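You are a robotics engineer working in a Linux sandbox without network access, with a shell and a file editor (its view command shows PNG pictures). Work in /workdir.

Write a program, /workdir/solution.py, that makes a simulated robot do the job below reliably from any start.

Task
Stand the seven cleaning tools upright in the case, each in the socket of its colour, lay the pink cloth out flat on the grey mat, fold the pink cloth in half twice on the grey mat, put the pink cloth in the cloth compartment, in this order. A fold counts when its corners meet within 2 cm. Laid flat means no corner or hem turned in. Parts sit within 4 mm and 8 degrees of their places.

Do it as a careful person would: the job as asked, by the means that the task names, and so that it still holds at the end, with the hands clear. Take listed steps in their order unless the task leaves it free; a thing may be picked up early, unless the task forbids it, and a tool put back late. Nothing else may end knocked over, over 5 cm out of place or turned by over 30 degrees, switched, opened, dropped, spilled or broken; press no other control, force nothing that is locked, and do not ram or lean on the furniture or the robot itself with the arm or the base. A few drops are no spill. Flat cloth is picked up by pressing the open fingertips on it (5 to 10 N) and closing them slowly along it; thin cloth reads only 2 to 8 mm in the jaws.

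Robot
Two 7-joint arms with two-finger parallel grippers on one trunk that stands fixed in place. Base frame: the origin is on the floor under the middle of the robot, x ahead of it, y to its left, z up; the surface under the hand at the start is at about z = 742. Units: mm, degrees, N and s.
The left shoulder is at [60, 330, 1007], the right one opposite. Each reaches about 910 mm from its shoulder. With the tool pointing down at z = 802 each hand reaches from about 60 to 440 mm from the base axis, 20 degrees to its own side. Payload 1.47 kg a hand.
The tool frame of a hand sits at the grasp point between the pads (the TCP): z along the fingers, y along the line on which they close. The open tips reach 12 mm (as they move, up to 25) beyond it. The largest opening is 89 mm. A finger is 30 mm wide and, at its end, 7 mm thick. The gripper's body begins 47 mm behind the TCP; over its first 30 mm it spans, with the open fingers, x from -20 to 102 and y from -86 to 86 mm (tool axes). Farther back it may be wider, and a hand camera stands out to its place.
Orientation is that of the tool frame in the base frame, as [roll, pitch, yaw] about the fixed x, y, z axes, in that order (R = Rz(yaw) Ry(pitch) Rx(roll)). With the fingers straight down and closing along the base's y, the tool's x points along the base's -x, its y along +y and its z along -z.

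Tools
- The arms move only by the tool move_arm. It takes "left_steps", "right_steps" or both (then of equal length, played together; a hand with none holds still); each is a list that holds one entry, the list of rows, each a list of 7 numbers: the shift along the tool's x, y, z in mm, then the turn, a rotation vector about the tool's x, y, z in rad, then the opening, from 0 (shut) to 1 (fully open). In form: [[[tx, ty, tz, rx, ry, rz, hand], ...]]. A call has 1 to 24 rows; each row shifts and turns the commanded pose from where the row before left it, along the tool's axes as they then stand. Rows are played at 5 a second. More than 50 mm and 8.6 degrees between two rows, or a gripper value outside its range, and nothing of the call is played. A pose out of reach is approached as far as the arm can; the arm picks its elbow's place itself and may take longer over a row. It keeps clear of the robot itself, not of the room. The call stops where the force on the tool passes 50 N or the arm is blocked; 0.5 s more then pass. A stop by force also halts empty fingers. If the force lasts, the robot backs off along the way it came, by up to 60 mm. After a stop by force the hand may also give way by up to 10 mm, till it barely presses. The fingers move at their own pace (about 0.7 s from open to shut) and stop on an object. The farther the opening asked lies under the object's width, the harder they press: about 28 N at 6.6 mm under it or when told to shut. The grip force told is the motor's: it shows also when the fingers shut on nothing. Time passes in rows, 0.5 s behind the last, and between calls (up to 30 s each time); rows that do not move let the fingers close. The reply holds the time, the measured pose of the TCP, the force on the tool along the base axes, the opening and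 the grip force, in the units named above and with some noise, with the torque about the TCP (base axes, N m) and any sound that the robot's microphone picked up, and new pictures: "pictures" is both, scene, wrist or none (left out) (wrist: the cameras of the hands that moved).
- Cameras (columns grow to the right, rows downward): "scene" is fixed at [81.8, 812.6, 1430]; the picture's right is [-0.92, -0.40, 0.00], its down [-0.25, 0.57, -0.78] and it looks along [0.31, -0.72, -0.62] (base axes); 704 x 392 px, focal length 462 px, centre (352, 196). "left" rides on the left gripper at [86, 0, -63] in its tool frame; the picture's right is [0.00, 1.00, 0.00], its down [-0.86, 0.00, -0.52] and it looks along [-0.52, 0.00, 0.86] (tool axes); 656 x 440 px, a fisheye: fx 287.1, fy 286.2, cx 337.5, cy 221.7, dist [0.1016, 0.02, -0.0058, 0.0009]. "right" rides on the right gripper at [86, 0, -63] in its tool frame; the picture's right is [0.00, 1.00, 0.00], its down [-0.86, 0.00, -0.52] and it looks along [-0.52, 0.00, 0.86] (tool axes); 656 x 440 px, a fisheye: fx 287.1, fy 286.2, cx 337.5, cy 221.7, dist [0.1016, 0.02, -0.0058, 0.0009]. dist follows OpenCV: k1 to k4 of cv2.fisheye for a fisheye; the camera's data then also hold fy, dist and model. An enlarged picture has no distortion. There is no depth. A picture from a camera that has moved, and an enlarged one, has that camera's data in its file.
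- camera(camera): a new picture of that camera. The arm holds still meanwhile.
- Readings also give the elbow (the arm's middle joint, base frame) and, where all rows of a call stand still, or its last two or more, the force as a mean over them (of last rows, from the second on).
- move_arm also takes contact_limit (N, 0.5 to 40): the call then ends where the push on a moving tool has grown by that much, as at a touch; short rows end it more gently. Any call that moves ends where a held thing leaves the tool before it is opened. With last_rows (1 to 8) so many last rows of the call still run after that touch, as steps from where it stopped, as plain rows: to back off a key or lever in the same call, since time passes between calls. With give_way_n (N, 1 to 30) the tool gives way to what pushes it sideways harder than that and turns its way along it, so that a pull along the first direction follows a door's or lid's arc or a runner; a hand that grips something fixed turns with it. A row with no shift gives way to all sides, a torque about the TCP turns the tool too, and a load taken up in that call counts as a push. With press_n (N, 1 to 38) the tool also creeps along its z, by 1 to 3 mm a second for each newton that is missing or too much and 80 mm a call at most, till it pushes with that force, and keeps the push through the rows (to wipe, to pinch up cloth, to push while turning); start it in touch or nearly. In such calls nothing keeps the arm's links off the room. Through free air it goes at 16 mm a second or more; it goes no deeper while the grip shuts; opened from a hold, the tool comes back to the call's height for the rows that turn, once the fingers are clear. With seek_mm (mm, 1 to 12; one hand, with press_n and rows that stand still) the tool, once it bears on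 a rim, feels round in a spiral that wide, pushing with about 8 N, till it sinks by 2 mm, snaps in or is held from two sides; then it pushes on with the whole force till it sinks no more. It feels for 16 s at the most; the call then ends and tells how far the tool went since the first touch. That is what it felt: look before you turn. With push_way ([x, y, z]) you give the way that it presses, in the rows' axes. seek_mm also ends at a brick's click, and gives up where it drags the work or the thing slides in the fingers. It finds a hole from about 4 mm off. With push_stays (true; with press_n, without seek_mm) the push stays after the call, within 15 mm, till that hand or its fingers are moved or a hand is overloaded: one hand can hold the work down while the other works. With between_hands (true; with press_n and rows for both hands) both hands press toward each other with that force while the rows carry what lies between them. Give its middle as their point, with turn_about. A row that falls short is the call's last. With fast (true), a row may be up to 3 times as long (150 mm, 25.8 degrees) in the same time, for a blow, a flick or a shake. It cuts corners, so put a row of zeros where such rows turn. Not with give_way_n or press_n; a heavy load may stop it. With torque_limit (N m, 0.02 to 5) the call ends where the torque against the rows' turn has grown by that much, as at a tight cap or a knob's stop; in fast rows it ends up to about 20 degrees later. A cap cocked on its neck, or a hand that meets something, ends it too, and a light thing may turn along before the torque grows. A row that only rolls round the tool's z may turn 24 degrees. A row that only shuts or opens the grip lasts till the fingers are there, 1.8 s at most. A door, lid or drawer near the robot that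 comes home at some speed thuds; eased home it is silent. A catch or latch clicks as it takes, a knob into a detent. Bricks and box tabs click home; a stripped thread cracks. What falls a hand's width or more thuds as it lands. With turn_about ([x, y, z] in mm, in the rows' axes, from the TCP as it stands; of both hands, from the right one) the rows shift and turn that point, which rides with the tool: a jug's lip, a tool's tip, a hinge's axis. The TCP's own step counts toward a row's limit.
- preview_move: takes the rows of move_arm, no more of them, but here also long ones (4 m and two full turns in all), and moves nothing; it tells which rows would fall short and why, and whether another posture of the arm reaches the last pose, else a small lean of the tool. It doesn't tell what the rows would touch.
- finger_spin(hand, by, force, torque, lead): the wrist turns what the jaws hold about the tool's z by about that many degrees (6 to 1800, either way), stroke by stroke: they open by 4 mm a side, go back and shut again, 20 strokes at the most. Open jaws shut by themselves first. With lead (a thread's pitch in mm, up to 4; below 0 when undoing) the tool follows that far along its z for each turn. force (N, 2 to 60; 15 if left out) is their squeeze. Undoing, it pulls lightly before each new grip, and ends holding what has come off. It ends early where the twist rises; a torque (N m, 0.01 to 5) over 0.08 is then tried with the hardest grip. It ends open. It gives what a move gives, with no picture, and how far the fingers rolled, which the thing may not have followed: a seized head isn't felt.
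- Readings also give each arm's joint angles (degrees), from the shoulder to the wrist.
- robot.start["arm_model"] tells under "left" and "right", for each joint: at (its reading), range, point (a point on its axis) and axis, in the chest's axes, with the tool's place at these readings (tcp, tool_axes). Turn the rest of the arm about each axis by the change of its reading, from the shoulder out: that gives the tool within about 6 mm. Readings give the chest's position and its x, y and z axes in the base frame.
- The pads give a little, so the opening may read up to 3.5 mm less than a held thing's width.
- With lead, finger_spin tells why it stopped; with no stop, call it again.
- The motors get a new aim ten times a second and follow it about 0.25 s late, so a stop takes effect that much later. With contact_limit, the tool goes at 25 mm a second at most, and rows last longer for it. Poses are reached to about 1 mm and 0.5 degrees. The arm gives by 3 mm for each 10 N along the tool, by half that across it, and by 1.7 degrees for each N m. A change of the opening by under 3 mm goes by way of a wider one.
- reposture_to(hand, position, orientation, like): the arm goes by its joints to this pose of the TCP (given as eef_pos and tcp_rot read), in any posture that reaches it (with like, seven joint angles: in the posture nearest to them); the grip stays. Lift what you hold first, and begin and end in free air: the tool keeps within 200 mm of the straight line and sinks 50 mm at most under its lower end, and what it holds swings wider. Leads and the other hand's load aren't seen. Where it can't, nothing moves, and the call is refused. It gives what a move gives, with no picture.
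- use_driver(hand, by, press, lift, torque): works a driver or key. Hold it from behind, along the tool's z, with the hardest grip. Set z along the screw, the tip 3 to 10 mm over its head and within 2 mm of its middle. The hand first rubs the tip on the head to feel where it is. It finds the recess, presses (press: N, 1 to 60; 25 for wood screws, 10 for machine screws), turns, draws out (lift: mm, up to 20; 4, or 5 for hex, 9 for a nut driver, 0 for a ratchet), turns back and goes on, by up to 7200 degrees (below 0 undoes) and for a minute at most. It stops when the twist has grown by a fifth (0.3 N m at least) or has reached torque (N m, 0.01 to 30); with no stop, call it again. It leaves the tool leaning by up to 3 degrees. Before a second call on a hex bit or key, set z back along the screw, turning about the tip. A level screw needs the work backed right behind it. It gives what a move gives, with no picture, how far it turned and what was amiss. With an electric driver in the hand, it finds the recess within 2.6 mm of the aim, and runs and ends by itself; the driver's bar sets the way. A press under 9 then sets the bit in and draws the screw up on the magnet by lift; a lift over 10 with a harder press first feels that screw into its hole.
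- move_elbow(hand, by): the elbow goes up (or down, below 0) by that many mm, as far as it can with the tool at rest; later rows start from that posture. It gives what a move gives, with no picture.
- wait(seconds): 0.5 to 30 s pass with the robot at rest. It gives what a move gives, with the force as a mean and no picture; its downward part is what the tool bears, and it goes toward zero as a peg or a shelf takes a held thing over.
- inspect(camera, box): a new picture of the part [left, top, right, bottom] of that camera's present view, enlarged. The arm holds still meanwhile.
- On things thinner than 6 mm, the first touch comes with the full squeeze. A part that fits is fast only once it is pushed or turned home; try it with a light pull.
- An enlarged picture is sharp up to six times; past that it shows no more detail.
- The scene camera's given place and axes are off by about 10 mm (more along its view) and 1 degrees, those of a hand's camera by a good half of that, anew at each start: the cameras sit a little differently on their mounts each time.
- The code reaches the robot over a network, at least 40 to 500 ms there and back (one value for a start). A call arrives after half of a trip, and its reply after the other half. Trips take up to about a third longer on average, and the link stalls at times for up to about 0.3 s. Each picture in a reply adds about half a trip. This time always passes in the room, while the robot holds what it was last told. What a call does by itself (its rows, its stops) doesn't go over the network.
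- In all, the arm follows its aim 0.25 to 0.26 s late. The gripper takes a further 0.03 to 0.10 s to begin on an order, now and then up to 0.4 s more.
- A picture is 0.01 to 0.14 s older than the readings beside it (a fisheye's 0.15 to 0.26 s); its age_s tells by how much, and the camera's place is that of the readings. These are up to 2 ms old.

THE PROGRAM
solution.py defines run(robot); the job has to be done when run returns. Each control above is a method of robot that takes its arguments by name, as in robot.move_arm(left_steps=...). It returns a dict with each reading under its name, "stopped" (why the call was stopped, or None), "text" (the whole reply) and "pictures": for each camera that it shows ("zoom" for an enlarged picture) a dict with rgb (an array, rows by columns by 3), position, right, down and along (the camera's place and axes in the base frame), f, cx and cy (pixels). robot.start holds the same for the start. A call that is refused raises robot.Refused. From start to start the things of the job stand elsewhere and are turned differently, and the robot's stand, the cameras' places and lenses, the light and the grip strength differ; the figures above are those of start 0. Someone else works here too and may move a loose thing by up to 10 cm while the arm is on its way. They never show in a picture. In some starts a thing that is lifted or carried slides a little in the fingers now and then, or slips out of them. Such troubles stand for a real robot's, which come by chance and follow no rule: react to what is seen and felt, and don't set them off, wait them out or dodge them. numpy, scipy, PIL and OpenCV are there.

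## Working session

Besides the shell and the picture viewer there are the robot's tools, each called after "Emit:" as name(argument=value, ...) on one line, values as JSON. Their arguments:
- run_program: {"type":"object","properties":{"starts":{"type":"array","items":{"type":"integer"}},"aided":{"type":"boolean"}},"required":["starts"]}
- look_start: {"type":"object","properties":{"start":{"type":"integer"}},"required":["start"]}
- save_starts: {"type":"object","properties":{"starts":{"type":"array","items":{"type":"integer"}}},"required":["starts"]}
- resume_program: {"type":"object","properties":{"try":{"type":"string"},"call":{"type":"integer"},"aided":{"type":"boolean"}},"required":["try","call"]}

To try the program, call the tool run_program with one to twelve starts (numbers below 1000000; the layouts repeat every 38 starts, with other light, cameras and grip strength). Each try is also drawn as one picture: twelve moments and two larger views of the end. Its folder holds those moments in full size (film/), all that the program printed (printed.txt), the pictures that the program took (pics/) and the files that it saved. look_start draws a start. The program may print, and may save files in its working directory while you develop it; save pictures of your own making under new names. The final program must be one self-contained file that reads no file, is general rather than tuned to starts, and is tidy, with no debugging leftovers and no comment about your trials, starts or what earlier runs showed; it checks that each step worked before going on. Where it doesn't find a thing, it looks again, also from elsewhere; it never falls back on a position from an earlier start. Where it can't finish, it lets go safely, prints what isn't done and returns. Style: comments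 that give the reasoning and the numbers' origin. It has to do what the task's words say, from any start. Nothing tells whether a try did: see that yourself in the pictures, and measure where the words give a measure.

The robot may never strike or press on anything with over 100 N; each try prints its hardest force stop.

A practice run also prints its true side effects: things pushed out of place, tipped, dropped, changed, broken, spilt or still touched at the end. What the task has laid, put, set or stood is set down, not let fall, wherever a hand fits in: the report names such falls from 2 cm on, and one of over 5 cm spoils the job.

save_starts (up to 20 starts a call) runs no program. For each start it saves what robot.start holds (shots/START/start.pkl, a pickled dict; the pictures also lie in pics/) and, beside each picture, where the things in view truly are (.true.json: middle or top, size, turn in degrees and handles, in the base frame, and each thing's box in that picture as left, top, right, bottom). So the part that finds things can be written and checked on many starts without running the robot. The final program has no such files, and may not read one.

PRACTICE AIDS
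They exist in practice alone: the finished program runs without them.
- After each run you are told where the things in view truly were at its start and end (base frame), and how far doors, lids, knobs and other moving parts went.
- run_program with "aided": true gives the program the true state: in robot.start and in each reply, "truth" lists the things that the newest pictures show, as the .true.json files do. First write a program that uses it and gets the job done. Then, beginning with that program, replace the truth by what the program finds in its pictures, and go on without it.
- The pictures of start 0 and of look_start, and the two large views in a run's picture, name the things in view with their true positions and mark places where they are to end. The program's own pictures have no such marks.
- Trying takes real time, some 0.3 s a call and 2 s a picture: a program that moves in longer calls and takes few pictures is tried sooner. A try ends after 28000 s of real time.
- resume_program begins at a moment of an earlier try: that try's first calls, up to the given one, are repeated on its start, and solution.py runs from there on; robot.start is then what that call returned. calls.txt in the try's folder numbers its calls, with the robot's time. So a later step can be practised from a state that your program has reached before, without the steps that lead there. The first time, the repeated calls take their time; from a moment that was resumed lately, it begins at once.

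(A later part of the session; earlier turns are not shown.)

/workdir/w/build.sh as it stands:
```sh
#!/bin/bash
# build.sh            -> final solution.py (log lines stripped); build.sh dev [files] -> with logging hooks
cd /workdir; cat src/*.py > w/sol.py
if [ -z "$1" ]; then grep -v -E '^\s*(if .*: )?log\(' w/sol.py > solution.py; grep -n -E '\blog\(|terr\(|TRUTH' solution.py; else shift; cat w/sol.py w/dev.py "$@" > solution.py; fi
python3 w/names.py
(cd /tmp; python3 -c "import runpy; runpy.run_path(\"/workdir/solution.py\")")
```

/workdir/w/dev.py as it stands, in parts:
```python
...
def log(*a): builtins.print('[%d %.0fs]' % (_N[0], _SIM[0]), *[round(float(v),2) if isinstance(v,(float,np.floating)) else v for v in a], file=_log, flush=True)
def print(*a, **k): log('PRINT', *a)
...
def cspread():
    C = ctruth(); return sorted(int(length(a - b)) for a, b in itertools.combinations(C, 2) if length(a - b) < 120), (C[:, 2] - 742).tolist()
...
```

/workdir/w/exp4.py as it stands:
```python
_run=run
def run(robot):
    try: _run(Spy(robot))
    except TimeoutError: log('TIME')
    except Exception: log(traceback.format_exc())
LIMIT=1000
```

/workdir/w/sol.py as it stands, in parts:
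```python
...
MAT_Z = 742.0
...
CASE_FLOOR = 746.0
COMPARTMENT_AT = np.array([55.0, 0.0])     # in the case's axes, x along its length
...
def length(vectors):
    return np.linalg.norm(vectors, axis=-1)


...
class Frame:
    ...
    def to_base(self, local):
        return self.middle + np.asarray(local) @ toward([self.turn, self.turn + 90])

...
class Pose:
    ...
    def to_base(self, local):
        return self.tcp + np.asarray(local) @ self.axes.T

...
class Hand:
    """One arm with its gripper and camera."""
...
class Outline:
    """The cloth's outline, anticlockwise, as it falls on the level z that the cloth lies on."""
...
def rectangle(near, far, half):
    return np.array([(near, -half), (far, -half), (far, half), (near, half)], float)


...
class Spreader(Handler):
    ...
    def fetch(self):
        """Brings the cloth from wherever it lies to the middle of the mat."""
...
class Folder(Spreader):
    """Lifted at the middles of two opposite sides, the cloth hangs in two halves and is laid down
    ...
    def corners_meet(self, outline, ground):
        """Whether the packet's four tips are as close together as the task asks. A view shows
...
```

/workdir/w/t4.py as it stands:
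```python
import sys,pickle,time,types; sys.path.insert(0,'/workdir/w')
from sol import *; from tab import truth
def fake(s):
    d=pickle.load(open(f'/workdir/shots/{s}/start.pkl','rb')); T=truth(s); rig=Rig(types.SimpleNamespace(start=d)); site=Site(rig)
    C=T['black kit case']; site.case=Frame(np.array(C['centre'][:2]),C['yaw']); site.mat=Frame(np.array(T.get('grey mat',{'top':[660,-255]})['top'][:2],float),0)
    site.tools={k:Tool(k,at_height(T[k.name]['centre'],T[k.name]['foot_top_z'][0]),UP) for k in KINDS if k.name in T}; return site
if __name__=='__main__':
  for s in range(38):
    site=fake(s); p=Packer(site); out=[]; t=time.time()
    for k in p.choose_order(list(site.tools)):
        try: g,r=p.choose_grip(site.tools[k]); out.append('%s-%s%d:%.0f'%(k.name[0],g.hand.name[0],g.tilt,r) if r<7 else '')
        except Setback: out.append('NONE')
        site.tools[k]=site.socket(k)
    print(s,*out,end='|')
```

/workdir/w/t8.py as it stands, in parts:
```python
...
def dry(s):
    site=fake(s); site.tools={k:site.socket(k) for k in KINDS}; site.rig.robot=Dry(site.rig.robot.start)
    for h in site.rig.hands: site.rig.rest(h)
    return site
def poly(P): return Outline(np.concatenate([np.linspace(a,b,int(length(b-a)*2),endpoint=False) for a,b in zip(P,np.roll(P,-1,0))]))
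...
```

```bash
cd /workdir; cat src/20_rig.py src/35_site.py
```

```text
# ------------------------------------------------------------------------------------------
# The robot
# ------------------------------------------------------------------------------------------
OPEN = 89.0
STRIDE = 48.0       # mm and degrees per row, just under the limits of move_arm
SWING = 8.3
ROWS_PER_CALL = 24
TIP = np.array([0.0, 0.0, 25.0])    # between the fingertips of a hand opened by up to 40 mm
# From the arm model: the last bend lies 247 mm behind the TCP and 76 mm off the tool's axis,
# and gets at most 649 mm from the shoulder. Near that end the arm is slow, so less is used.
WRIST_BACK, WRIST_ASIDE, ARM_LENGTH = 247.0, 76.0, 636.0
UPPER_ARM, FOREARM, ARM_FOLDED = 297.0, 352.0, 200.0
NEAREST = 250.0         # the hand meets its own arm when it comes much nearer to the shoulder
WRIST_TURN = 160.0      # the last joint turns 175 degrees either way; the elbow's swing uses some
EASY_POSTURE = (-20, -27, 0, 130, 0, 75, 0)     # elbow up, wrist mid-range


class Hand:
    """One arm with its gripper and camera."""

    def __init__(self, rig, name, side):
        self.rig, self.name, self.side = rig, name, side
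        self.shoulder = np.array([60.0, 330.0 * side, 1007.0])
        self.asked_gap = OPEN
        self.mount, self.white = np.zeros(6), np.ones(3)
        view = View(rig.robot.start["pictures"][name], self.mount)
        self.camera_at = self.pose.to_local(view.position)
        self.camera_axes = view.axes @ self.pose.axes

    def reading(self, name):
        return self.rig.reply[f"{self.name}_{name}"]

    @property
    def gap(self):
        return self.reading("finger_gap")

    @property
    def pose(self):
        tcp = np.array(self.reading("eef_pos"), float)
        axes = Rotation.from_euler("xyz", self.reading("tcp_rot"), degrees=True).as_matrix()
        # The last joint tells how far the wrist is wound up from the arm's own direction.
        wound = self.heading(tcp) + self.side * self.reading("joint angles")[6]
        return Pose.with_axes(tcp, axes, wound)

    @property
    def tip(self):
        return self.pose.to_base(TIP)

    @property
    def wound_up(self):
        """Whether the shoulder has swung round the long way, which leaves it little travel."""
        lift, roll = self.reading("joint angles")[1:3]
        return lift < 0 and abs(roll) > 90

    @property
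    def rest_pose(self):
        """High, near and on its own side: out of the other hand's way and view."""
        return Pose(np.array([360.0, 500.0 * self.side, 1030.0]), 25.0 * self.side)

    def heading(self, point):
        return bearing(point[:2] - self.shoulder[:2])

    def reaches(self, pose, spare=0.0):
        back = pose.to_local(self.shoulder) + WRIST_BACK * UP
        span = np.hypot(back[2], length(back[:2]) - WRIST_ASIDE)
        wound = abs(wrap(pose.yaw - self.heading(pose.tcp)))
        # With the hand in line with the forearm the wrist would have to flip, so keep it bent.
        # The raised elbow makes the forearm up to 62 degrees steeper than the arm as a whole.
        bend = (np.degrees(np.arctan2(length(back[:2]) - WRIST_ASIDE, -back[2]))
                - np.interp(span, [200, 400, 600, 650], [62, 55, 28, 10]))
        clear = length((pose.to_base(-120 * UP) - self.shoulder)[:2]) >= NEAREST
        return ARM_FOLDED <= span <= ARM_LENGTH - spare and wound <= WRIST_TURN and bend >= 12 and clear

    def to(self, pose=None, gap=None, stride=STRIDE, rows=1):
        """One leg of a move. Those of the two hands are played together when joined by |."""
        return {self: (pose, gap, stride, rows)}

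    def tip_pose(self, point, yaw, lean=(0.0, 0.0)):
        """The fingertips at point, with a lean as near to this one as the arm allows."""
        for extra in sorted(range(-45, 91, 3), key=abs):
            pose = Pose.putting(TIP, point, yaw, lean + extra * toward(self.heading(point)))
            if self.reaches(pose):
                return pose
        raise Setback(f"the {self.name} hand can't reach {np.round(point)}")

    def near_pose(self, point):
        """The fingertips as near to that point, and turned as little, as the arm does with ease."""
        heading, distance = self.heading(point), np.clip(length((point - self.shoulder)[:2]), 330, 780)
        return self.tip_pose(at_height(self.shoulder[:2] + distance * toward(heading), point[2]),
                             heading + np.clip(wrap(self.pose.yaw - heading), -140, 140), np.clip(self.pose.lean, -15, 15))

    def raised(self, pose, by):
        """That pose higher up, leaning out further if the arm needs it."""
        return self.tip_pose(pose.to_base(TIP) + by * UP, pose.yaw, pose.lean)

    def view_pose(self, target, distance, slant=0.0, twist=0.0, above=14.0, aside=0.0):
        """A pose whose camera sees target from that distance, from slant degrees off the
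        vertical on the shoulder's side (or as near to that as the arm gets) and aside to the right.
        The target shows above the picture's middle, since the fingers fill the lower part."""
        heading = self.heading(target)
        sight = np.array([0, -np.sin(np.radians(above)), np.cos(np.radians(above))]) @ self.camera_axes
        upright = Pose(target, heading + twist).axes @ sight
        own_lean = np.degrees(np.arccos(-upright[2])) * unit(upright[:2])
        for further, angle in itertools.product((0, 50, 100, 150, 200),
                                                sorted(range(-36, 57, 4), key=lambda a: abs(a - slant))):
            pose = Pose.putting(self.camera_at + (distance + further) * sight, target, heading + twist,
                                angle * toward(heading) + aside * toward(heading + 90) - own_lean)
            if self.reaches(pose, spare=10):
                return pose
        raise Setback(f"the {self.name} hand can't get a view of {np.round(target)}")

    def look(self):
        return View(self.rig.robot.camera(camera=self.name)["pictures"][self.name], self.mount, self.white)

    def look_closely(self, points):
        """An enlarged picture that takes in these points, as far as they are in view."""
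        pose = self.pose
        right, down, along = self.camera_axes @ pose.axes.T
        whole = View(dict(self.rig.robot.start["pictures"][self.name], right=right, down=down,
                          along=along, position=pose.to_base(self.camera_at)), self.mount)
        return View(self.rig.enlarge(self.name, whole, points), self.mount, self.white)


class Rig:
    """Turns poses into the robot's rows and keeps its latest readings."""

    def __init__(self, robot):
        self.robot = robot
        self.reply = robot.start
        self.left, self.right = self.hands = Hand(self, "left", 1), Hand(self, "right", -1)

    def other(self, hand):
        return self.right if hand is self.left else self.left

    def enlarge(self, camera, whole, points):
        """A picture of the part of a camera's whole view that these points are in."""
        pixels = whole.project(points).reshape(-1, 2)
        low = np.clip(pixels.min(axis=0) - 4, 0, whole.size - 40)
        high = np.clip(pixels.max(axis=0) + 4, low + 39, whole.size - 1)
        return self.robot.inspect(camera=camera, box=[int(v) for v in (*low, *high)])["pictures"]["zoom"]

    def look_from_afar(self, points):
        """The scene camera is not calibrated, so its pictures only serve to compare with each other."""
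        whole = View(self.robot.start["pictures"]["scene"], np.zeros(6))
        return View(self.enlarge("scene", whole, points), np.zeros(6))

    def _rows(self, legs):
        """Rows for each hand that takes part, and the pose that each row ends in."""
        hands = [hand for hand in self.hands if any(hand in leg for leg in legs)]
        states = {hand: [np.r_[hand.pose.tcp, hand.pose.yaw, hand.pose.lean, hand.asked_gap]]
                  for hand in hands}
        for leg in legs:
            ends = {hand: states[hand][-1].copy() for hand in hands}
            count = 1
            for hand, (pose, gap, stride, rows) in leg.items():
                if pose is not None:
                    ends[hand][:6] = *pose.tcp, wrap(pose.yaw, hand.heading(pose.tcp)), *pose.lean
                if gap is not None:
                    ends[hand][6] = gap
                change = ends[hand] - states[hand][-1]
                count = max(count, rows, length(change[:3]) / stride,
                            (abs(change[3]) + length(change[4:6])) / SWING)
            for hand in hands:
                states[hand] += list(np.linspace(states[hand][-1], ends[hand], int(np.ceil(count)) + 1)[1:])
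        rows, poses = {}, {}
        for hand in hands:
            path = [Pose(state[:3], state[3], state[4:6]) for state in states[hand]]
            rows[hand] = [np.r_[a.to_local(b.tcp), Rotation.from_matrix(a.axes.T @ b.axes).as_rotvec(),
                                np.clip(state[6] / OPEN, 0, 1)].round(6).tolist()
                          for a, b, state in zip(path, path[1:], states[hand][1:])]
            poses[hand] = path[1:]
        return rows, poses

    def _raise_elbows(self, legs):
        """Move by move an elbow sags outward. Reaching out from there would wind the shoulder
        up to its stop, so the elbow is raised before a long move."""
        for hand in self.hands:
            goals = [leg[hand][0] for leg in legs if hand in leg and leg[hand][0]]
            lift, roll = np.radians(hand.reading("joint angles")[1:3])
            sag = np.degrees(np.arcsin(abs(np.sin(lift) * np.sin(roll))))
            if sag > 20 and not hand.wound_up and any(length(goal.tcp - hand.pose.tcp) > 100 for goal in goals):
                self.reply = self.robot.move_elbow(hand=hand.name, by=200)

    def move(self, *legs, **options):
        """Plays the legs. Returns whether a touch (contact_limit) ended them early; any other
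        early end is a Setback."""
        if not options:
            self._raise_elbows(legs)
        rows, poses = self._rows(legs)
        count = len(next(iter(rows.values())))
        # Rows go on from the commanded pose, which a loaded arm misses by up to 1 mm per N.
        leeway = {hand: 15 + length(np.array(hand.reading("force"))) for hand in rows}
        for first in range(0, count, ROWS_PER_CALL):
            last = min(first + ROWS_PER_CALL, count)
            steps = {f"{hand.name}_steps": [rows[hand][first:last]] for hand in rows}
            self.reply = self.robot.move_arm(**steps, **options)
            stopped = self.reply["stopped"]
            if stopped and ("as much as was asked" in stopped or "seek_mm" in options):
                return True
            if stopped:
                raise (Slipped if "left the tool" in stopped else Setback)(stopped)
            for hand in rows:
                # A row out of reach ends a call without a stop. Pressing moves the hand too.
                if "press_n" not in options and length(hand.pose.tcp - poses[hand][last - 1].tcp) > leeway[hand]:
                    raise FellShort(f"the {hand.name} arm fell short")
                hand.asked_gap = rows[hand][last - 1][6] * OPEN
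        return False

    def settle(self):
        """The arm lags by 0.25 s and a picture is as old again, so wait before measuring."""
        self.reply = self.robot.wait(seconds=0.5)

    def untwist(self, hand, pose, posture=EASY_POSTURE):
        """Goes to a pose in free air, with the joints as near to that posture as they can be."""
        angles = Rotation.from_matrix(pose.axes).as_euler("xyz", degrees=True)
        self.reply = self.robot.reposture_to(hand=hand.name, position=pose.tcp.tolist(),
                                             orientation=angles.tolist(), like=list(posture))

    def rest(self, hand):
        """Takes an empty hand up and aside, and undoes any twist that its arm has gathered."""
        pose = hand.rest_pose
        if hand.pose.tcp[2] < 940:
            with suppress(FellShort):       # the other arm may be overhead
                self.move(hand.to(hand.raised(hand.pose, 950 - hand.pose.tcp[2])))
        twist = np.abs(np.subtract(hand.reading("joint angles"), EASY_POSTURE))[[0, 2, 4, 6]]
        if np.any(twist > [120, 90, 70, 130]):
            self.untwist(hand, pose)
        if length(hand.pose.tcp - pose.tcp) > 20 or hand.asked_gap < OPEN - 1:
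            self.move(hand.to(pose, OPEN))


# ------------------------------------------------------------------------------------------
# What stands where, and how much room a hand has among it
# ------------------------------------------------------------------------------------------
def finger_reach(gap):
    """How far the fingertips lie beyond the TCP; they swing back as they open."""
    return float(np.interp(gap, [0, 15, 30, 45, 60, 75, 89], [24.3, 25.2, 24.9, 23.4, 21, 17.2, 12.3]))


def corner_drop(tilt):
    """How far a fingertip's corner lies under its middle when the hand is tilted edgeways."""
    return 15 * abs(np.sin(np.radians(tilt)))


@lru_cache
def hand_points(hand, gap):
    """Points on the outside of the hand, in the tool's axes, from boxes round its parts."""
    pad, end, knuckle = gap / 2, finger_reach(gap), 52 + 0.38 * gap
    finger = [(-15, 15, pad, pad + 7, end - 15, end), (-15, 15, pad, pad + 13, end - 52, end - 15),
              (-9, 9, pad, pad + 23, end - 52, end - 28), (-10, 10, pad, (pad + 23 + knuckle) / 2, end - 60, end - 45),
              (-10, 10, pad, knuckle, end - 85, end - 58)]
    boxes = [(box, 5) for box in finger] + [((a, b, -d, -c, e, f), 5) for a, b, c, d, e, f in finger]
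    x, y, z = hand.camera_at
    boxes += [((-27, 27, -52, 52, -90, -47), 9), ((-56, 45, -50, 50, -290, -75), 20),
              ((x - 14, x + 28, y - 15, y + 15, z - 34, z + 10), 9), ((30, x, -6, 6, -115, z - 15), 12)]
    points = []
    for box, pitch in boxes:
        low, high = np.array(box[::2], float), np.array(box[1::2], float)
        lines = [np.linspace(a, b, int((b - a) / pitch) + 2) for a, b in zip(low, high)]
        solid = np.stack(np.meshgrid(*lines), axis=-1).reshape(-1, 3)
        points.append(solid[np.any((solid == low) | (solid == high), axis=1)])
    return np.concatenate(points)


class Site:
    """The latest knowledge of the table."""

    def __init__(self, rig):
        self.rig = rig
        self.case = self.mat = None
        self.tools = {}

    def socket(self, kind):
        """The tool as it is to stand."""
        return Tool(kind, at_height(self.case.to_base(kind.socket), CASE_FLOOR), UP)

    def packed(self, kind):
        tool = self.tools.get(kind)
        return tool is not None and tool.upright and length(tool.foot - self.socket(kind).foot) < 4

    def on_table(self, points, margin=0.0):
        local = self.mat.to_local(points)
        return np.all((local > TABLE_FROM_MAT[0] + margin) & (local < TABLE_FROM_MAT[1] - margin), axis=-1)

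    def ground(self, points):
        """The height of what a thing would rest on at these places."""
        def within(local, size):
            return np.all(np.abs(local) < size / 2, axis=-1)

        in_case = self.case.to_local(points)
        return np.select([within(in_case - COMPARTMENT_AT, COMPARTMENT_SIZE), within(in_case, CASE_SIZE),
                          within(self.mat.to_local(points), MAT_SIZE)], [CASE_FLOOR, CASE_TOP, MAT_Z], TABLE_Z)

    def case_distance(self, points):
        local = self.case.to_local(points)
        hollow = np.abs(local - COMPARTMENT_AT).max(axis=1) - COMPARTMENT_SIZE / 2
        solid = outside(*(np.abs(local) - CASE_SIZE / 2).T, points[:, 2] - CASE_TOP)
        return np.maximum(solid, np.minimum(-hollow, points[:, 2] - CASE_FLOOR))

    def fixed_clearance(self, points):
        """The least distance of these points from the table, the wall and the case."""
        wall = TABLE_FROM_MAT[1, 0] - self.mat.to_local(points)[:, 0].max()
        return min(points[:, 2].min() - TABLE_Z, wall, self.case_distance(points).min())

    def tool_clearance(self, points, ignore=None):
        return min((tool.distance(points).min() for tool in self.tools.values() if tool.kind is not ignore),
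                   default=np.inf)

    def clearance(self, points):
        return min(self.fixed_clearance(points), self.tool_clearance(points))

    def travel(self, hand, goal, gap=None, load=()):
        """Up, across and down, high enough to pass everything by 15 mm, also with the points
        of a load. The way across curves round the shoulder, where the arm can't go."""
        start = hand.pose
        points = np.concatenate([hand_points(hand, max(hand.gap, gap or 0)), start.to_local(np.reshape(load, (-1, 3)))])
        for height in min(start.tcp[2], goal.tcp[2]) + np.arange(0, 190, 10):
            ends = [[hand.heading(pose.tcp), length((pose.tcp - hand.shoulder)[:2]), max(pose.tcp[2], height),
                     wrap(pose.yaw, hand.heading(pose.tcp)), *pose.lean] for pose in (start, goal)]
            path = [hand.raised(Pose(at_height(hand.shoulder[:2] + radius * toward(heading), z), yaw, np.array(lean)), 0)
                    for heading, radius, z, yaw, *lean in np.linspace(*ends, 31)]
            if all(self.clearance(pose.to_base(points)) > 15 for pose in path):
                break
        self.rig.move(hand.to(path[0], stride=25))
        self.rig.move(*(hand.to(pose, gap) for pose in path[10::10]), hand.to(goal, stride=30))

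    def look_down(self, hand, place, distance=400, slant=0):
        self.rig.move(hand.to(hand.view_pose(at_height(place, TABLE_Z), distance, slant), OPEN))
        self.rig.settle()
        return hand.look()

    def search(self, hand, spot, name):
        """Looks at the table from one place after another on this hand's side."""
        for x, y in ((540, 220), (680, 300), (440, 150), (600, 60), (600, 450)):
            view = self.look_down(hand, (x, 80 + y * hand.side))
            found = spot(view)
            if found:
                return found
        raise Setback(f"the {name} was not found")

    def balance_white(self, hand):
        """The table round the case is neutral, so its colour is that of the light and camera."""
        view = hand.look()
        points = at_height(self.case.middle + 230 * toward(np.arange(0, 360, 2)), TABLE_Z)
        colours = np.stack([view.sample(channel, points) for channel in cv2.split(view.picture["rgb"])], axis=1)
        colours = colours[view.shows(points) & (colours.max(axis=1) < 250)].astype(float)
        if len(colours) > 10:
            light = colours[colours.min(axis=1) >= np.median(colours.min(axis=1))]
            hand.white = np.clip(np.median(light / light.mean(axis=1, keepdims=True), axis=0), 0.85, 1.15)

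    def calibrate(self, hand, views, doubt):
        """The given camera poses are off by more than the sockets' play. Seen from several
        sides and distances, the rings fix both the camera's true mount and the case."""
        sightings = []
        for distance, slant, twist in views:
            field = socket_field(self.case)
            self.rig.move(hand.to(hand.view_pose(field.mean(axis=0), distance, slant, twist, above=8)))
            self.rig.settle()
            if not sightings:
                self.balance_white(hand)
            view = hand.look_closely(field)
            rings = ring_middles(view, self.case)
            if len(rings) >= 3:
                sightings.append((view.picture, list(rings), view.project(at_height(list(rings.values()), CASE_TOP))))
        if len(sightings) < len(views) - 1:
            raise Setback("the rings were not seen well enough to calibrate")
        mount, case, errors = fit_mount(sightings, self.case, doubt)
        if errors.max() > 2:
            raise Setback("the views of the rings disagree")
        hand.mount = mount
        return case

    def survey(self):
        """Finds case and mat, and calibrates both cameras."""
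        rig, left, right = self.rig, self.rig.left, self.rig.right
        rig.rest(right)
        rig.rest(left)
        self.case = self.search(left, spot_case, "case")
        self.case = self.calibrate(left, ((380, 0, 0), (280, 0, 90), (220, -20, 0), (280, 0, -90), (330, 20, -20)), 30)
        rig.rest(left)
        self.calibrate(right, ((440, 15, 0), (400, 15, 70), (340, 0, 0), (400, 15, -70)), 1)
        self.mat = self.search(right, spot_mat, "mat")
        rig.rest(right)
        return True

    def follow_case(self, view):
        """Updates the case from the rings in a picture; tells whether they were about there."""
        rings = ring_middles(view, self.case)
        while rings:
            local, seen = np.array([kind.socket for kind in rings], float), np.array(list(rings.values()))
            # One or two rings can only confirm the case's place and trim it a little.
            shift = np.clip((seen - self.case.to_base(local)).mean(axis=0), -3, 3)
            case = fit_frame(local, seen) if len(rings) > 2 else Frame(self.case.middle + shift, self.case.turn)
            errors = length(case.to_base(local) - seen)
            if errors.max() < 0.8:
                packed = [kind for kind in KINDS if self.packed(kind)]
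                self.case = case
                self.tools.update({kind: self.socket(kind) for kind in packed})
                return True
            del rings[list(rings)[np.argmax(errors)]]
        return False

    def check_case(self, hand):
        """Looks closely at the rings, and for the whole case anew if they aren't there."""
        for slant in (0, 0, 12):
            field = socket_field(self.case)
            self.rig.move(hand.to(hand.view_pose(field.mean(axis=0), 380, slant, above=8)))
            self.rig.settle()
            if self.follow_case(hand.look_closely(field)):
                return
            self.case = self.search(hand, spot_case, "case")
        raise Setback("the rings on the case were not seen clearly")

    def spot_tool(self, kind, views, least=0.35):
        """The tool as it best explains these pictures: packed, standing or lying. Or None."""
        matches = [colour_match(view.rgb, kind) for view in views]

        def best_two(scores):
            """A true place looks right from two sides, even if it is hidden from others."""
            return np.tensordot([0.4, 0.6], np.sort(scores, axis=0)[-2:], 1)

        def rated(foot, axis, lowest=0.0):
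            foot, axis = (array.reshape(-1, 3) for array in np.broadcast_arrays(foot, axis))
            if not len(foot):
                return 0, None
            scores = best_two([Tool(kind, foot, axis).likeness(*seen, lowest) for seen in zip(views, matches)])
            return scores.max(), Tool(kind, foot[np.argmax(scores)], axis[np.argmax(scores)])

        def coloured(points):
            return points[best_two([view.sample(match, points) for view, match in zip(views, matches)]) > 0.5]

        places = level_grid(self.mat.to_base(TABLE_FROM_MAT.mean(axis=0)), 480, 0, 3.0).reshape(-1, 3)
        places = places[self.on_table(places, -30)]
        places[:, 2] = self.ground(places)
        level = at_height(toward(np.arange(0, 360, 12)), 0)
        low = 0.35 * kind.body      # under the label's white letters
        packed = rated(self.socket(kind).foot + level_grid(np.zeros(2), 2, 0, 2.0), UP, CASE_TOP - CASE_FLOOR)
        standing = rated(coloured(places + low * UP) - low * UP, UP)
        lying = rated(coloured(places + kind.radius * UP)[:, None] - low * level, level)
        # The more freedom a guess has, the better it has to fit.
        score, tool = max(packed, standing, (lying[0] - 0.1, lying[1]), key=lambda entry: entry[0])
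        offset = length((tool.at(low) - self.socket(kind).foot)[:2])
        # Little shows of a packed tool, and it may pass for a loose one near its socket. So one
        # that has been felt to go in counts as packed unless it is plainly seen elsewhere.
        if self.packed(kind) and (score < 0.6 or offset < 50):
            return self.socket(kind)
        if offset < 25:     # the ring of an empty socket has the same colour, and scores up to 0.62
            return self.socket(kind) if score > 0.65 else None
        return tool if score > least else None

    def find_tools(self):
        """Looks the table over until all the tools are found. Packed ones hide each other, so
        where there is doubt it looks at the sockets from close by, and then everywhere else."""
        hand, views = self.rig.left, []
        self.rig.rest(self.rig.right)
        self.rig.rest(hand)
        self.check_case(hand)
        for places, distance in ((self.mat.to_base([(-20, 580), (-90, 430), (-20, 280), (-90, 130)]), 400),
                                 (self.case.to_base([(-120, -70), (-120, 70)]), 290),
                                 (self.mat.to_base([(60, -40), (160, 250), (160, 500)]), 400)):
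            views += [self.look_down(hand, place, distance, slant=-12) for place in places]
            found = {kind: self.spot_tool(kind, views) for kind in KINDS}
            self.tools = {kind: tool for kind, tool in found.items() if tool}
            if all(tool and tool.foot[2] < CASE_TOP for tool in found.values()):
                return

    def right_way_round(self, tool):
        """Only the edges of its neutral top tell which way a fallen tool points. A shadow or
        a highlight may blur them in one view, so three are taken."""
        hand, guesses, contrasts = self.rig.left, [tool, tool.reversed], np.zeros(2)
        self.rig.rest(self.rig.right)
        for slant, aside in ((25, 0), (0, 20), (0, -20)):
            self.rig.move(hand.to(hand.view_pose(tool.at(tool.kind.body / 2), 290, slant, aside=aside), OPEN))
            self.rig.settle()
            view = hand.look_closely(tool.hull(45))
            fits = [refit_tool(view, guess) or guess for guess in guesses]
            contrasts += [fit.contrast for fit in fits]
            log('way', contrasts * 100, terr(tool))
        return fits[np.argmax(contrasts)]

    def check_neighbours(self, view, tool):
        """Makes sure that no other tool has been put near this one since the table was seen."""
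        for kind, known in self.tools.items():
            if kind is not tool.kind and not self.packed(kind) and length(known.foot - tool.foot) < 220:
                seen = self.spot_tool(kind, [view, view], 0.7)
                if seen and seen.upright and length(seen.foot - known.foot) > 20 and refit_tool(view, seen):
                    raise Setback(f"the {kind.name} has been moved")
```

```bash
cd /workdir; sed -n 1,125p src/10_base.py; cat w/se2.py w/fe.py
```

```text
"""Packs the cleaning kit: seven tools into their sockets, then the cloth, spread and folded.

Everything is found with the two hand cameras, which are first calibrated on the case's
coloured rings. Every step is a loop of look, act, look again, so a thing that was moved or
that slipped is simply found anew. Lengths are in mm and angles in degrees, in the base frame.
"""
import itertools
from contextlib import suppress
from dataclasses import dataclass, replace
from functools import cached_property, lru_cache

import cv2
import numpy as np
from scipy.ndimage import gaussian_filter1d, map_coordinates, maximum_filter1d
from scipy.optimize import least_squares
from scipy.spatial import cKDTree
from scipy.spatial.transform import Rotation

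# ------------------------------------------------------------------------------------------
# The workplace and the things (sizes as measured; their places are always looked for)
# ------------------------------------------------------------------------------------------
TABLE_Z = 740.0
MAT_Z = 742.0
MAT_SIZE = np.array([380.0, 360.0])
TABLE_FROM_MAT = np.array([[-210.0, -192.0], [320.0, 650.0]])     # its corners; a wall is behind
CASE_SIZE = np.array([298.0, 188.0])
CASE_TOP = 770.0
CASE_FLOOR = 746.0
COMPARTMENT_AT = np.array([55.0, 0.0])     # in the case's axes, x along its length
COMPARTMENT_SIZE = 180.0
RING_WIDTH = 4.0
SOCKET_PLAY = 1.0                   # a socket's radius exceeds its tool's by this much
CLOTH_SIZE = 275.0                  # as it lies; it stretches to 280
HALF = CLOTH_SIZE / 2
CLOTH_HUE = 335.0
UP = np.array([0.0, 0.0, 1.0])


@dataclass(frozen=True)
class Kind:
    """A cleaning tool: a coloured cylinder with a neutral top, and the socket it belongs in."""
    name: str
    hue: float          # of body and ring, in white light
    socket: tuple       # in the case's axes
    radius: float
    rims: tuple         # (radius, height) of each edge round it, from the top of the body up

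    @property
    def body(self):
        return self.rims[0][1]

    @property
    def height(self):
        return self.rims[-1][1]

    @property
    def shoulder(self):
        """The height up to which it has its full width."""
        return max(height for radius, height in self.rims if radius >= self.radius)


KINDS = (       # in packing order: those held lowest go first, while there is most room
    Kind("green gel pot", 129, (-69, 23), 18, ((18.3, 44), (18.3, 54.5), (16.8, 56))),
    Kind("purple dropper bottle", 268, (-122, -62), 13, ((13, 52), (7, 58.5), (7, 68), (2.5, 79))),
    Kind("yellow keyboard brush", 42, (-69, 69), 10, ((10, 58), (8.2, 66), (8, 86))),
    Kind("blue screen spray", 222, (-122, 62), 16, ((16, 74), (8, 82), (6, 86), (6, 96), (5, 97))),
    Kind("teal lens pen", 181, (-69, -69), 9.5, ((9.8, 64), (9.8, 74.5), (8.3, 76))),
    Kind("orange swab tube", 19, (-69, -26), 12, ((12.3, 72), (12.3, 82.5), (10.8, 84))),
    Kind("red air duster", 2, (-122, 0), 17, ((17, 82), (8, 90), (6, 94), (6, 104), (5, 105))),
)


class Setback(Exception):
    """A step did not go as planned; its caller makes things safe, looks and tries again."""


class FellShort(Setback):
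    """An arm could not get to its pose, or was held off by the other one."""


class NoRoom(Setback):
    """No way to do a step has both room and reach; nothing has moved yet."""


class Astray(Setback):
    """The cloth has to be brought back to the middle of the mat."""


class Slipped(Setback):
    """A hand does not hold what it should."""


# ------------------------------------------------------------------------------------------
# Geometry
# ------------------------------------------------------------------------------------------
def toward(angle):
    """The level unit vector (or vectors) with that bearing."""
    angle = np.radians(angle)
    return np.stack([np.cos(angle), np.sin(angle)], axis=-1)


def bearing(vector):
    return float(np.degrees(np.arctan2(vector[1], vector[0])))


def wrap(angle, middle=0.0, period=360.0):
    """The equivalent angle nearest to middle."""
    return (angle - middle + period / 2) % period - period / 2 + middle


def length(vectors):
    return np.linalg.norm(vectors, axis=-1)


def unit(vectors):
    return vectors / np.maximum(np.linalg.norm(vectors, axis=-1, keepdims=True), 1e-9)


def at_height(points, z):
    points = np.asarray(points, float)[..., :2]
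    return np.concatenate([points, np.full(points.shape[:-1] + (1,), float(z))], axis=-1)


def swing(lean):
    """The rotation that swings what hangs down out along a level vector, by its length in degrees."""
import sys,re,glob,numpy as np
np.set_printoptions(precision=0,suppress=True,linewidth=200)
def rot(P,t):
    t=np.radians(t); return np.c_[P[:,0]*np.cos(t)+P[:,1]*np.sin(t),-P[:,0]*np.sin(t)+P[:,1]*np.cos(t),P[:,2]]
def mx(P): return np.linalg.norm(P[:,None]-P,axis=-1).max()
f=lambda P:' '.join('(%3d,%3d,%2d)'%tuple(np.round(p)) for p in P)
for r in sys.argv[1:]:
  for d in sorted(glob.glob(f'/workdir/runs/{r}*')):
    A=open(d+'/log.txt').read()
    for m in re.finditer(r'\] stow (?:\[-?1\] )?(?:\[[^]]*\] )?(\S+) (\S+) \S+ (\S+) \[np.float64\(([\d.]+)',A):
      try:
        L=A[m.start():]; t0,t1=float(m[1]),float(m[2])
        P=np.array(eval(re.findall(r'truth (\[.*\]\])',A[:m.start()])[-1]),float)
        l=[x for x in L[:L.index('pinched')].split('\n') if "'press_n': 8" in x][-1]
        tcp=np.array(re.search(r'[LR] \[([^]]*)\]',l)[1].split(),float); tcp[2]=742
        H=np.array(eval(re.search(r'hang max \d+ (\[.*\]\])',L)[1]),float)
        S=np.array(eval(re.findall(r'truth (\[.*\]\])',L[:L.index('STOWED')])[-1]),float)
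        g=re.search(r'pinched . (\S+)',L)[1]
        o=np.argsort(P[:,2]); P,H,S=rot(P[o]-tcp,t0),H[o],rot(S[o],t1)
        print(d.split('/')[-1].replace('_start','_').ljust(7),m[4][:3],g,'P%3d'%mx(P),f(P),'|H%3d'%mx(H),H[0,2]-H[1:,2],'|S%3d'%mx(S),f(S[1:]-S[0]))
      except Exception as e: print(d,repr(e))
import sys,re,glob,numpy as np,itertools
for d in sorted(sum([glob.glob(f'/workdir/runs/{a}_*') for a in sys.argv[1:]],[])):
    out='';on=False
    for l in open(d+'/log.txt'):
        t=l.split('] ',1)[-1].strip()
        if t.startswith('fold ['): on=True; out+='\n'+d.split('/')[-1].replace('start','')+' '+re.search(r'\[[-\d, ]+\]',t[6:]).group().replace(' ','')
        if not on: continue
        if t.startswith('pinched'): out+=' g'+t.split()[2]
        if t.startswith(('ONCE','FOLDED')):
            C=np.array(eval(re.search(r'\[\[.*\]\]',t).group()))
            P=[(a,b) if a[2]>=b[2] else (b,a) for a,b in itertools.combinations(C,2) if np.linalg.norm(a-b)<120]
            if t[0]=='O': out+=' o%s'%t.split()[2]
            elif len(P)<=2: out+=' F1:%s '%t.split()[2]+''.join(str((a-b).tolist()).replace(' ','') for a,b in sorted(P,key=lambda p:-p[0][1]))
            else:
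                C=C[np.argsort(C[:,2],kind='stable')]; out+=' F2:%s '%t.split()[2]+str((C[1:]-C[0]).tolist()).replace(' ','')
        if t.startswith('folded?'):
            a=[np.array(x.split(),float) for x in re.findall(r'\[(.*?)\]',t)]; out+=' s%s m%d'%(str(np.sort(a[0]).round().astype(int).tolist()).replace(' ',''),a[1].max())
        if t.startswith(('stow ','anchor')): on=False
    print(out,end='')
print()
```

```bash
cd /workdir/w; cat > t31.py <<'E'
from t8 import *
import sol
from multiprocessing import Pool
def go(s):
    site=dry(s); f=Folder(site); out=[]; rig=site.rig
    sol.log=lambda *a: None; sol.tiplog=lambda *a: ''
    sol.Outline.still_in=lambda *a: True; sol.Hand.look=lambda *a: None
    class V: position=np.zeros(3)
    N=[]
    sol.Hand.look_closely=lambda *a: N.append(1) or V
    sol.corner_tips=lambda *a: np.zeros((2,3))
    o=poly(site.case.to_base(COMPARTMENT_AT+rectangle(-65,65,65)))
    site.search=lambda *a:o
    P=f.pinch
    def p2(poses): out.append([(h.name,int(length(p.lean))) for h,p in poses.items()]); P(poses)
    f.pinch=p2
    try:
        for t in (45,-45,135,-135):
            N.clear(); f.trails=[site.case.turn+t+135,site.case.turn+t-135]; f.corners_meet(o,CASE_FLOOR); out.append(len(N))
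        for t in (0,180):
            N.clear(); f.trails=[t,90]; f.corners_meet(poly(site.mat.to_base(rectangle(-65,65,65))),MAT_Z); out.append(len(N))
        f.fetch()
    except Setback as e: out.append('SETBACK %s'%e)
    return s,site.case.middle.round(),round(site.case.turn),out
with Pool(6) as p:
    for l in p.map(go,range(38)): print(*l)
E
python3 t31.py
```

```text
0 [540. 179.] 2 [3, 3, 2, 2, 2, 3, [('left', 12)]]
1 [655. 244.] -17 [3, 3, 3, 2, 3, 3, [('left', 12)]]
2 [669. 285.] 95 [1, 3, 2, 3, 3, 3, [('left', 12)]]
3 [673. 315.] 13 [3, 3, 2, 3, 3, 3, [('left', 11)]]
4 [718. 302.] 44 [3, 3, 3, 3, 2, 3, [('left', 11)]]
5 [719. 250.] 79 [1, 3, 2, 3, 3, 3, [('left', 12)]]
6 [642. 361.] -20 [3, 3, 2, 1, 3, 3, [('left', 12)]]
7 [618. 244.] -94 [2, 3, 3, 3, 3, 3, [('left', 12)]]
8 [660. 287.] -88 [2, 3, 3, 3, 3, 3, [('left', 12)]]
9 [580. 220.] -75 [2, 2, 3, 2, 3, 3, [('left', 11)]]
10 [681. 278.] -108 [2, 3, 3, 3, 3, 3, [('left', 12)]]
11 [751. 428.] -96 [2, 3, 3, 3, 3, 3, [('left', 12)]]
12 [613. 196.] -111 [2, 2, 3, 3, 3, 3, [('left', 12)]]
13 [453. 232.] 76 [1, 3, 2, 3, 2, 3, [('left', 12)]]
14 [667. 318.] -40 [2, 3, 3, 3, 3, 3, [('left', 11)]]
15 [663. 305.] -24 [3, 3, 3, 3, 3, 3, [('left', 12)]]
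16 [709. 109.] 101 [3, 3, 3, 3, 2, 3, [('left', 12)]]
17 [672. 317.] -41 [2, 3, 3, 3, 3, 3, [('left', 12)]]
18 [525. 218.] 71 [1, 3, 2, 3, 2, 3, [('left', 12)]]
19 [659. 352.] 119 [1, 3, 3, 3, 3, 3, [('left', 11)]]
20 [595. 301.] -83 [2, 2, 3, 2, 3, 3, [('left', 12)]]
21 [642. 218.] 31 [3, 3, 2, 3, 3, 3, [('left', 12)]]
22 [748. 220.] 12 [3, 3, 3, 3, 3, 3, [('left', 12)]]
23 [567. 224.] -90 [2, 3, 3, 3, 3, 3, [('left', 12)]]
24 [729. 246.] -18 [3, 3, 3, 3, 3, 3, [('left', 12)]]
25 [766. 273.] -172 [3, 3, 3, 3, 3, 3, [('left', 12)]]
26 [681. 327.] 34 [3, 3, 1, 3, 2, 3, [('left', 12)]]
27 [733. 371.] 97 [2, 3, 3, 3, 3, 3, [('left', 12)]]
28 [621. 272.] -159 [3, 2, 3, 3, 3, 3, [('left', 12)]]
29 [651. 286.] 17 [3, 3, 1, 2, 3, 3, [('left', 12)]]
30 [619. 340.] 16 [3, 3, 1, 2, 3, 3, [('left', 12)]]
31 [666. 407.] 91 [2, 3, 3, 3, 3, 3, [('left', 11)]]
32 [593. 320.] 94 [2, 3, 3, 3, 2, 3, [('left', 12)]]
33 [617. 152.] 3 [3, 3, 2, 2, 3, 3, [('left', 11)]]
34 [567. 186.] 16 [3, 3, 2, 2, 3, 3, [('left', 12)]]
35 [667. 300.] 176 [3, 3, 3, 3, 3, 3, [('left', 12)]]
36 [648. 271.] -99 [2, 3, 3, 3, 3, 3, [('left', 12)]]
37 [642. 238.] -113 [2, 2, 3, 3, 3, 3, [('left', 12)]]
```

```bash
cd /workdir; cat > w/exp5.py <<'E'
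_cm=Folder.corners_meet; _forced=[]
def _cm2(s,o,ground):
    r=_cm(s,o,ground)
    if ground==CASE_FLOOR and r and not _forced and _SIM[0]<860:
        _forced.append(1); log('PRINT','FORCED',cspread()[0]); return False
    return r
Folder.corners_meet=_cm2
LIMIT=1300
E
w/build.sh dev w/hooks.py w/exp4.py w/exp5.py
```

```text
(no output)
```

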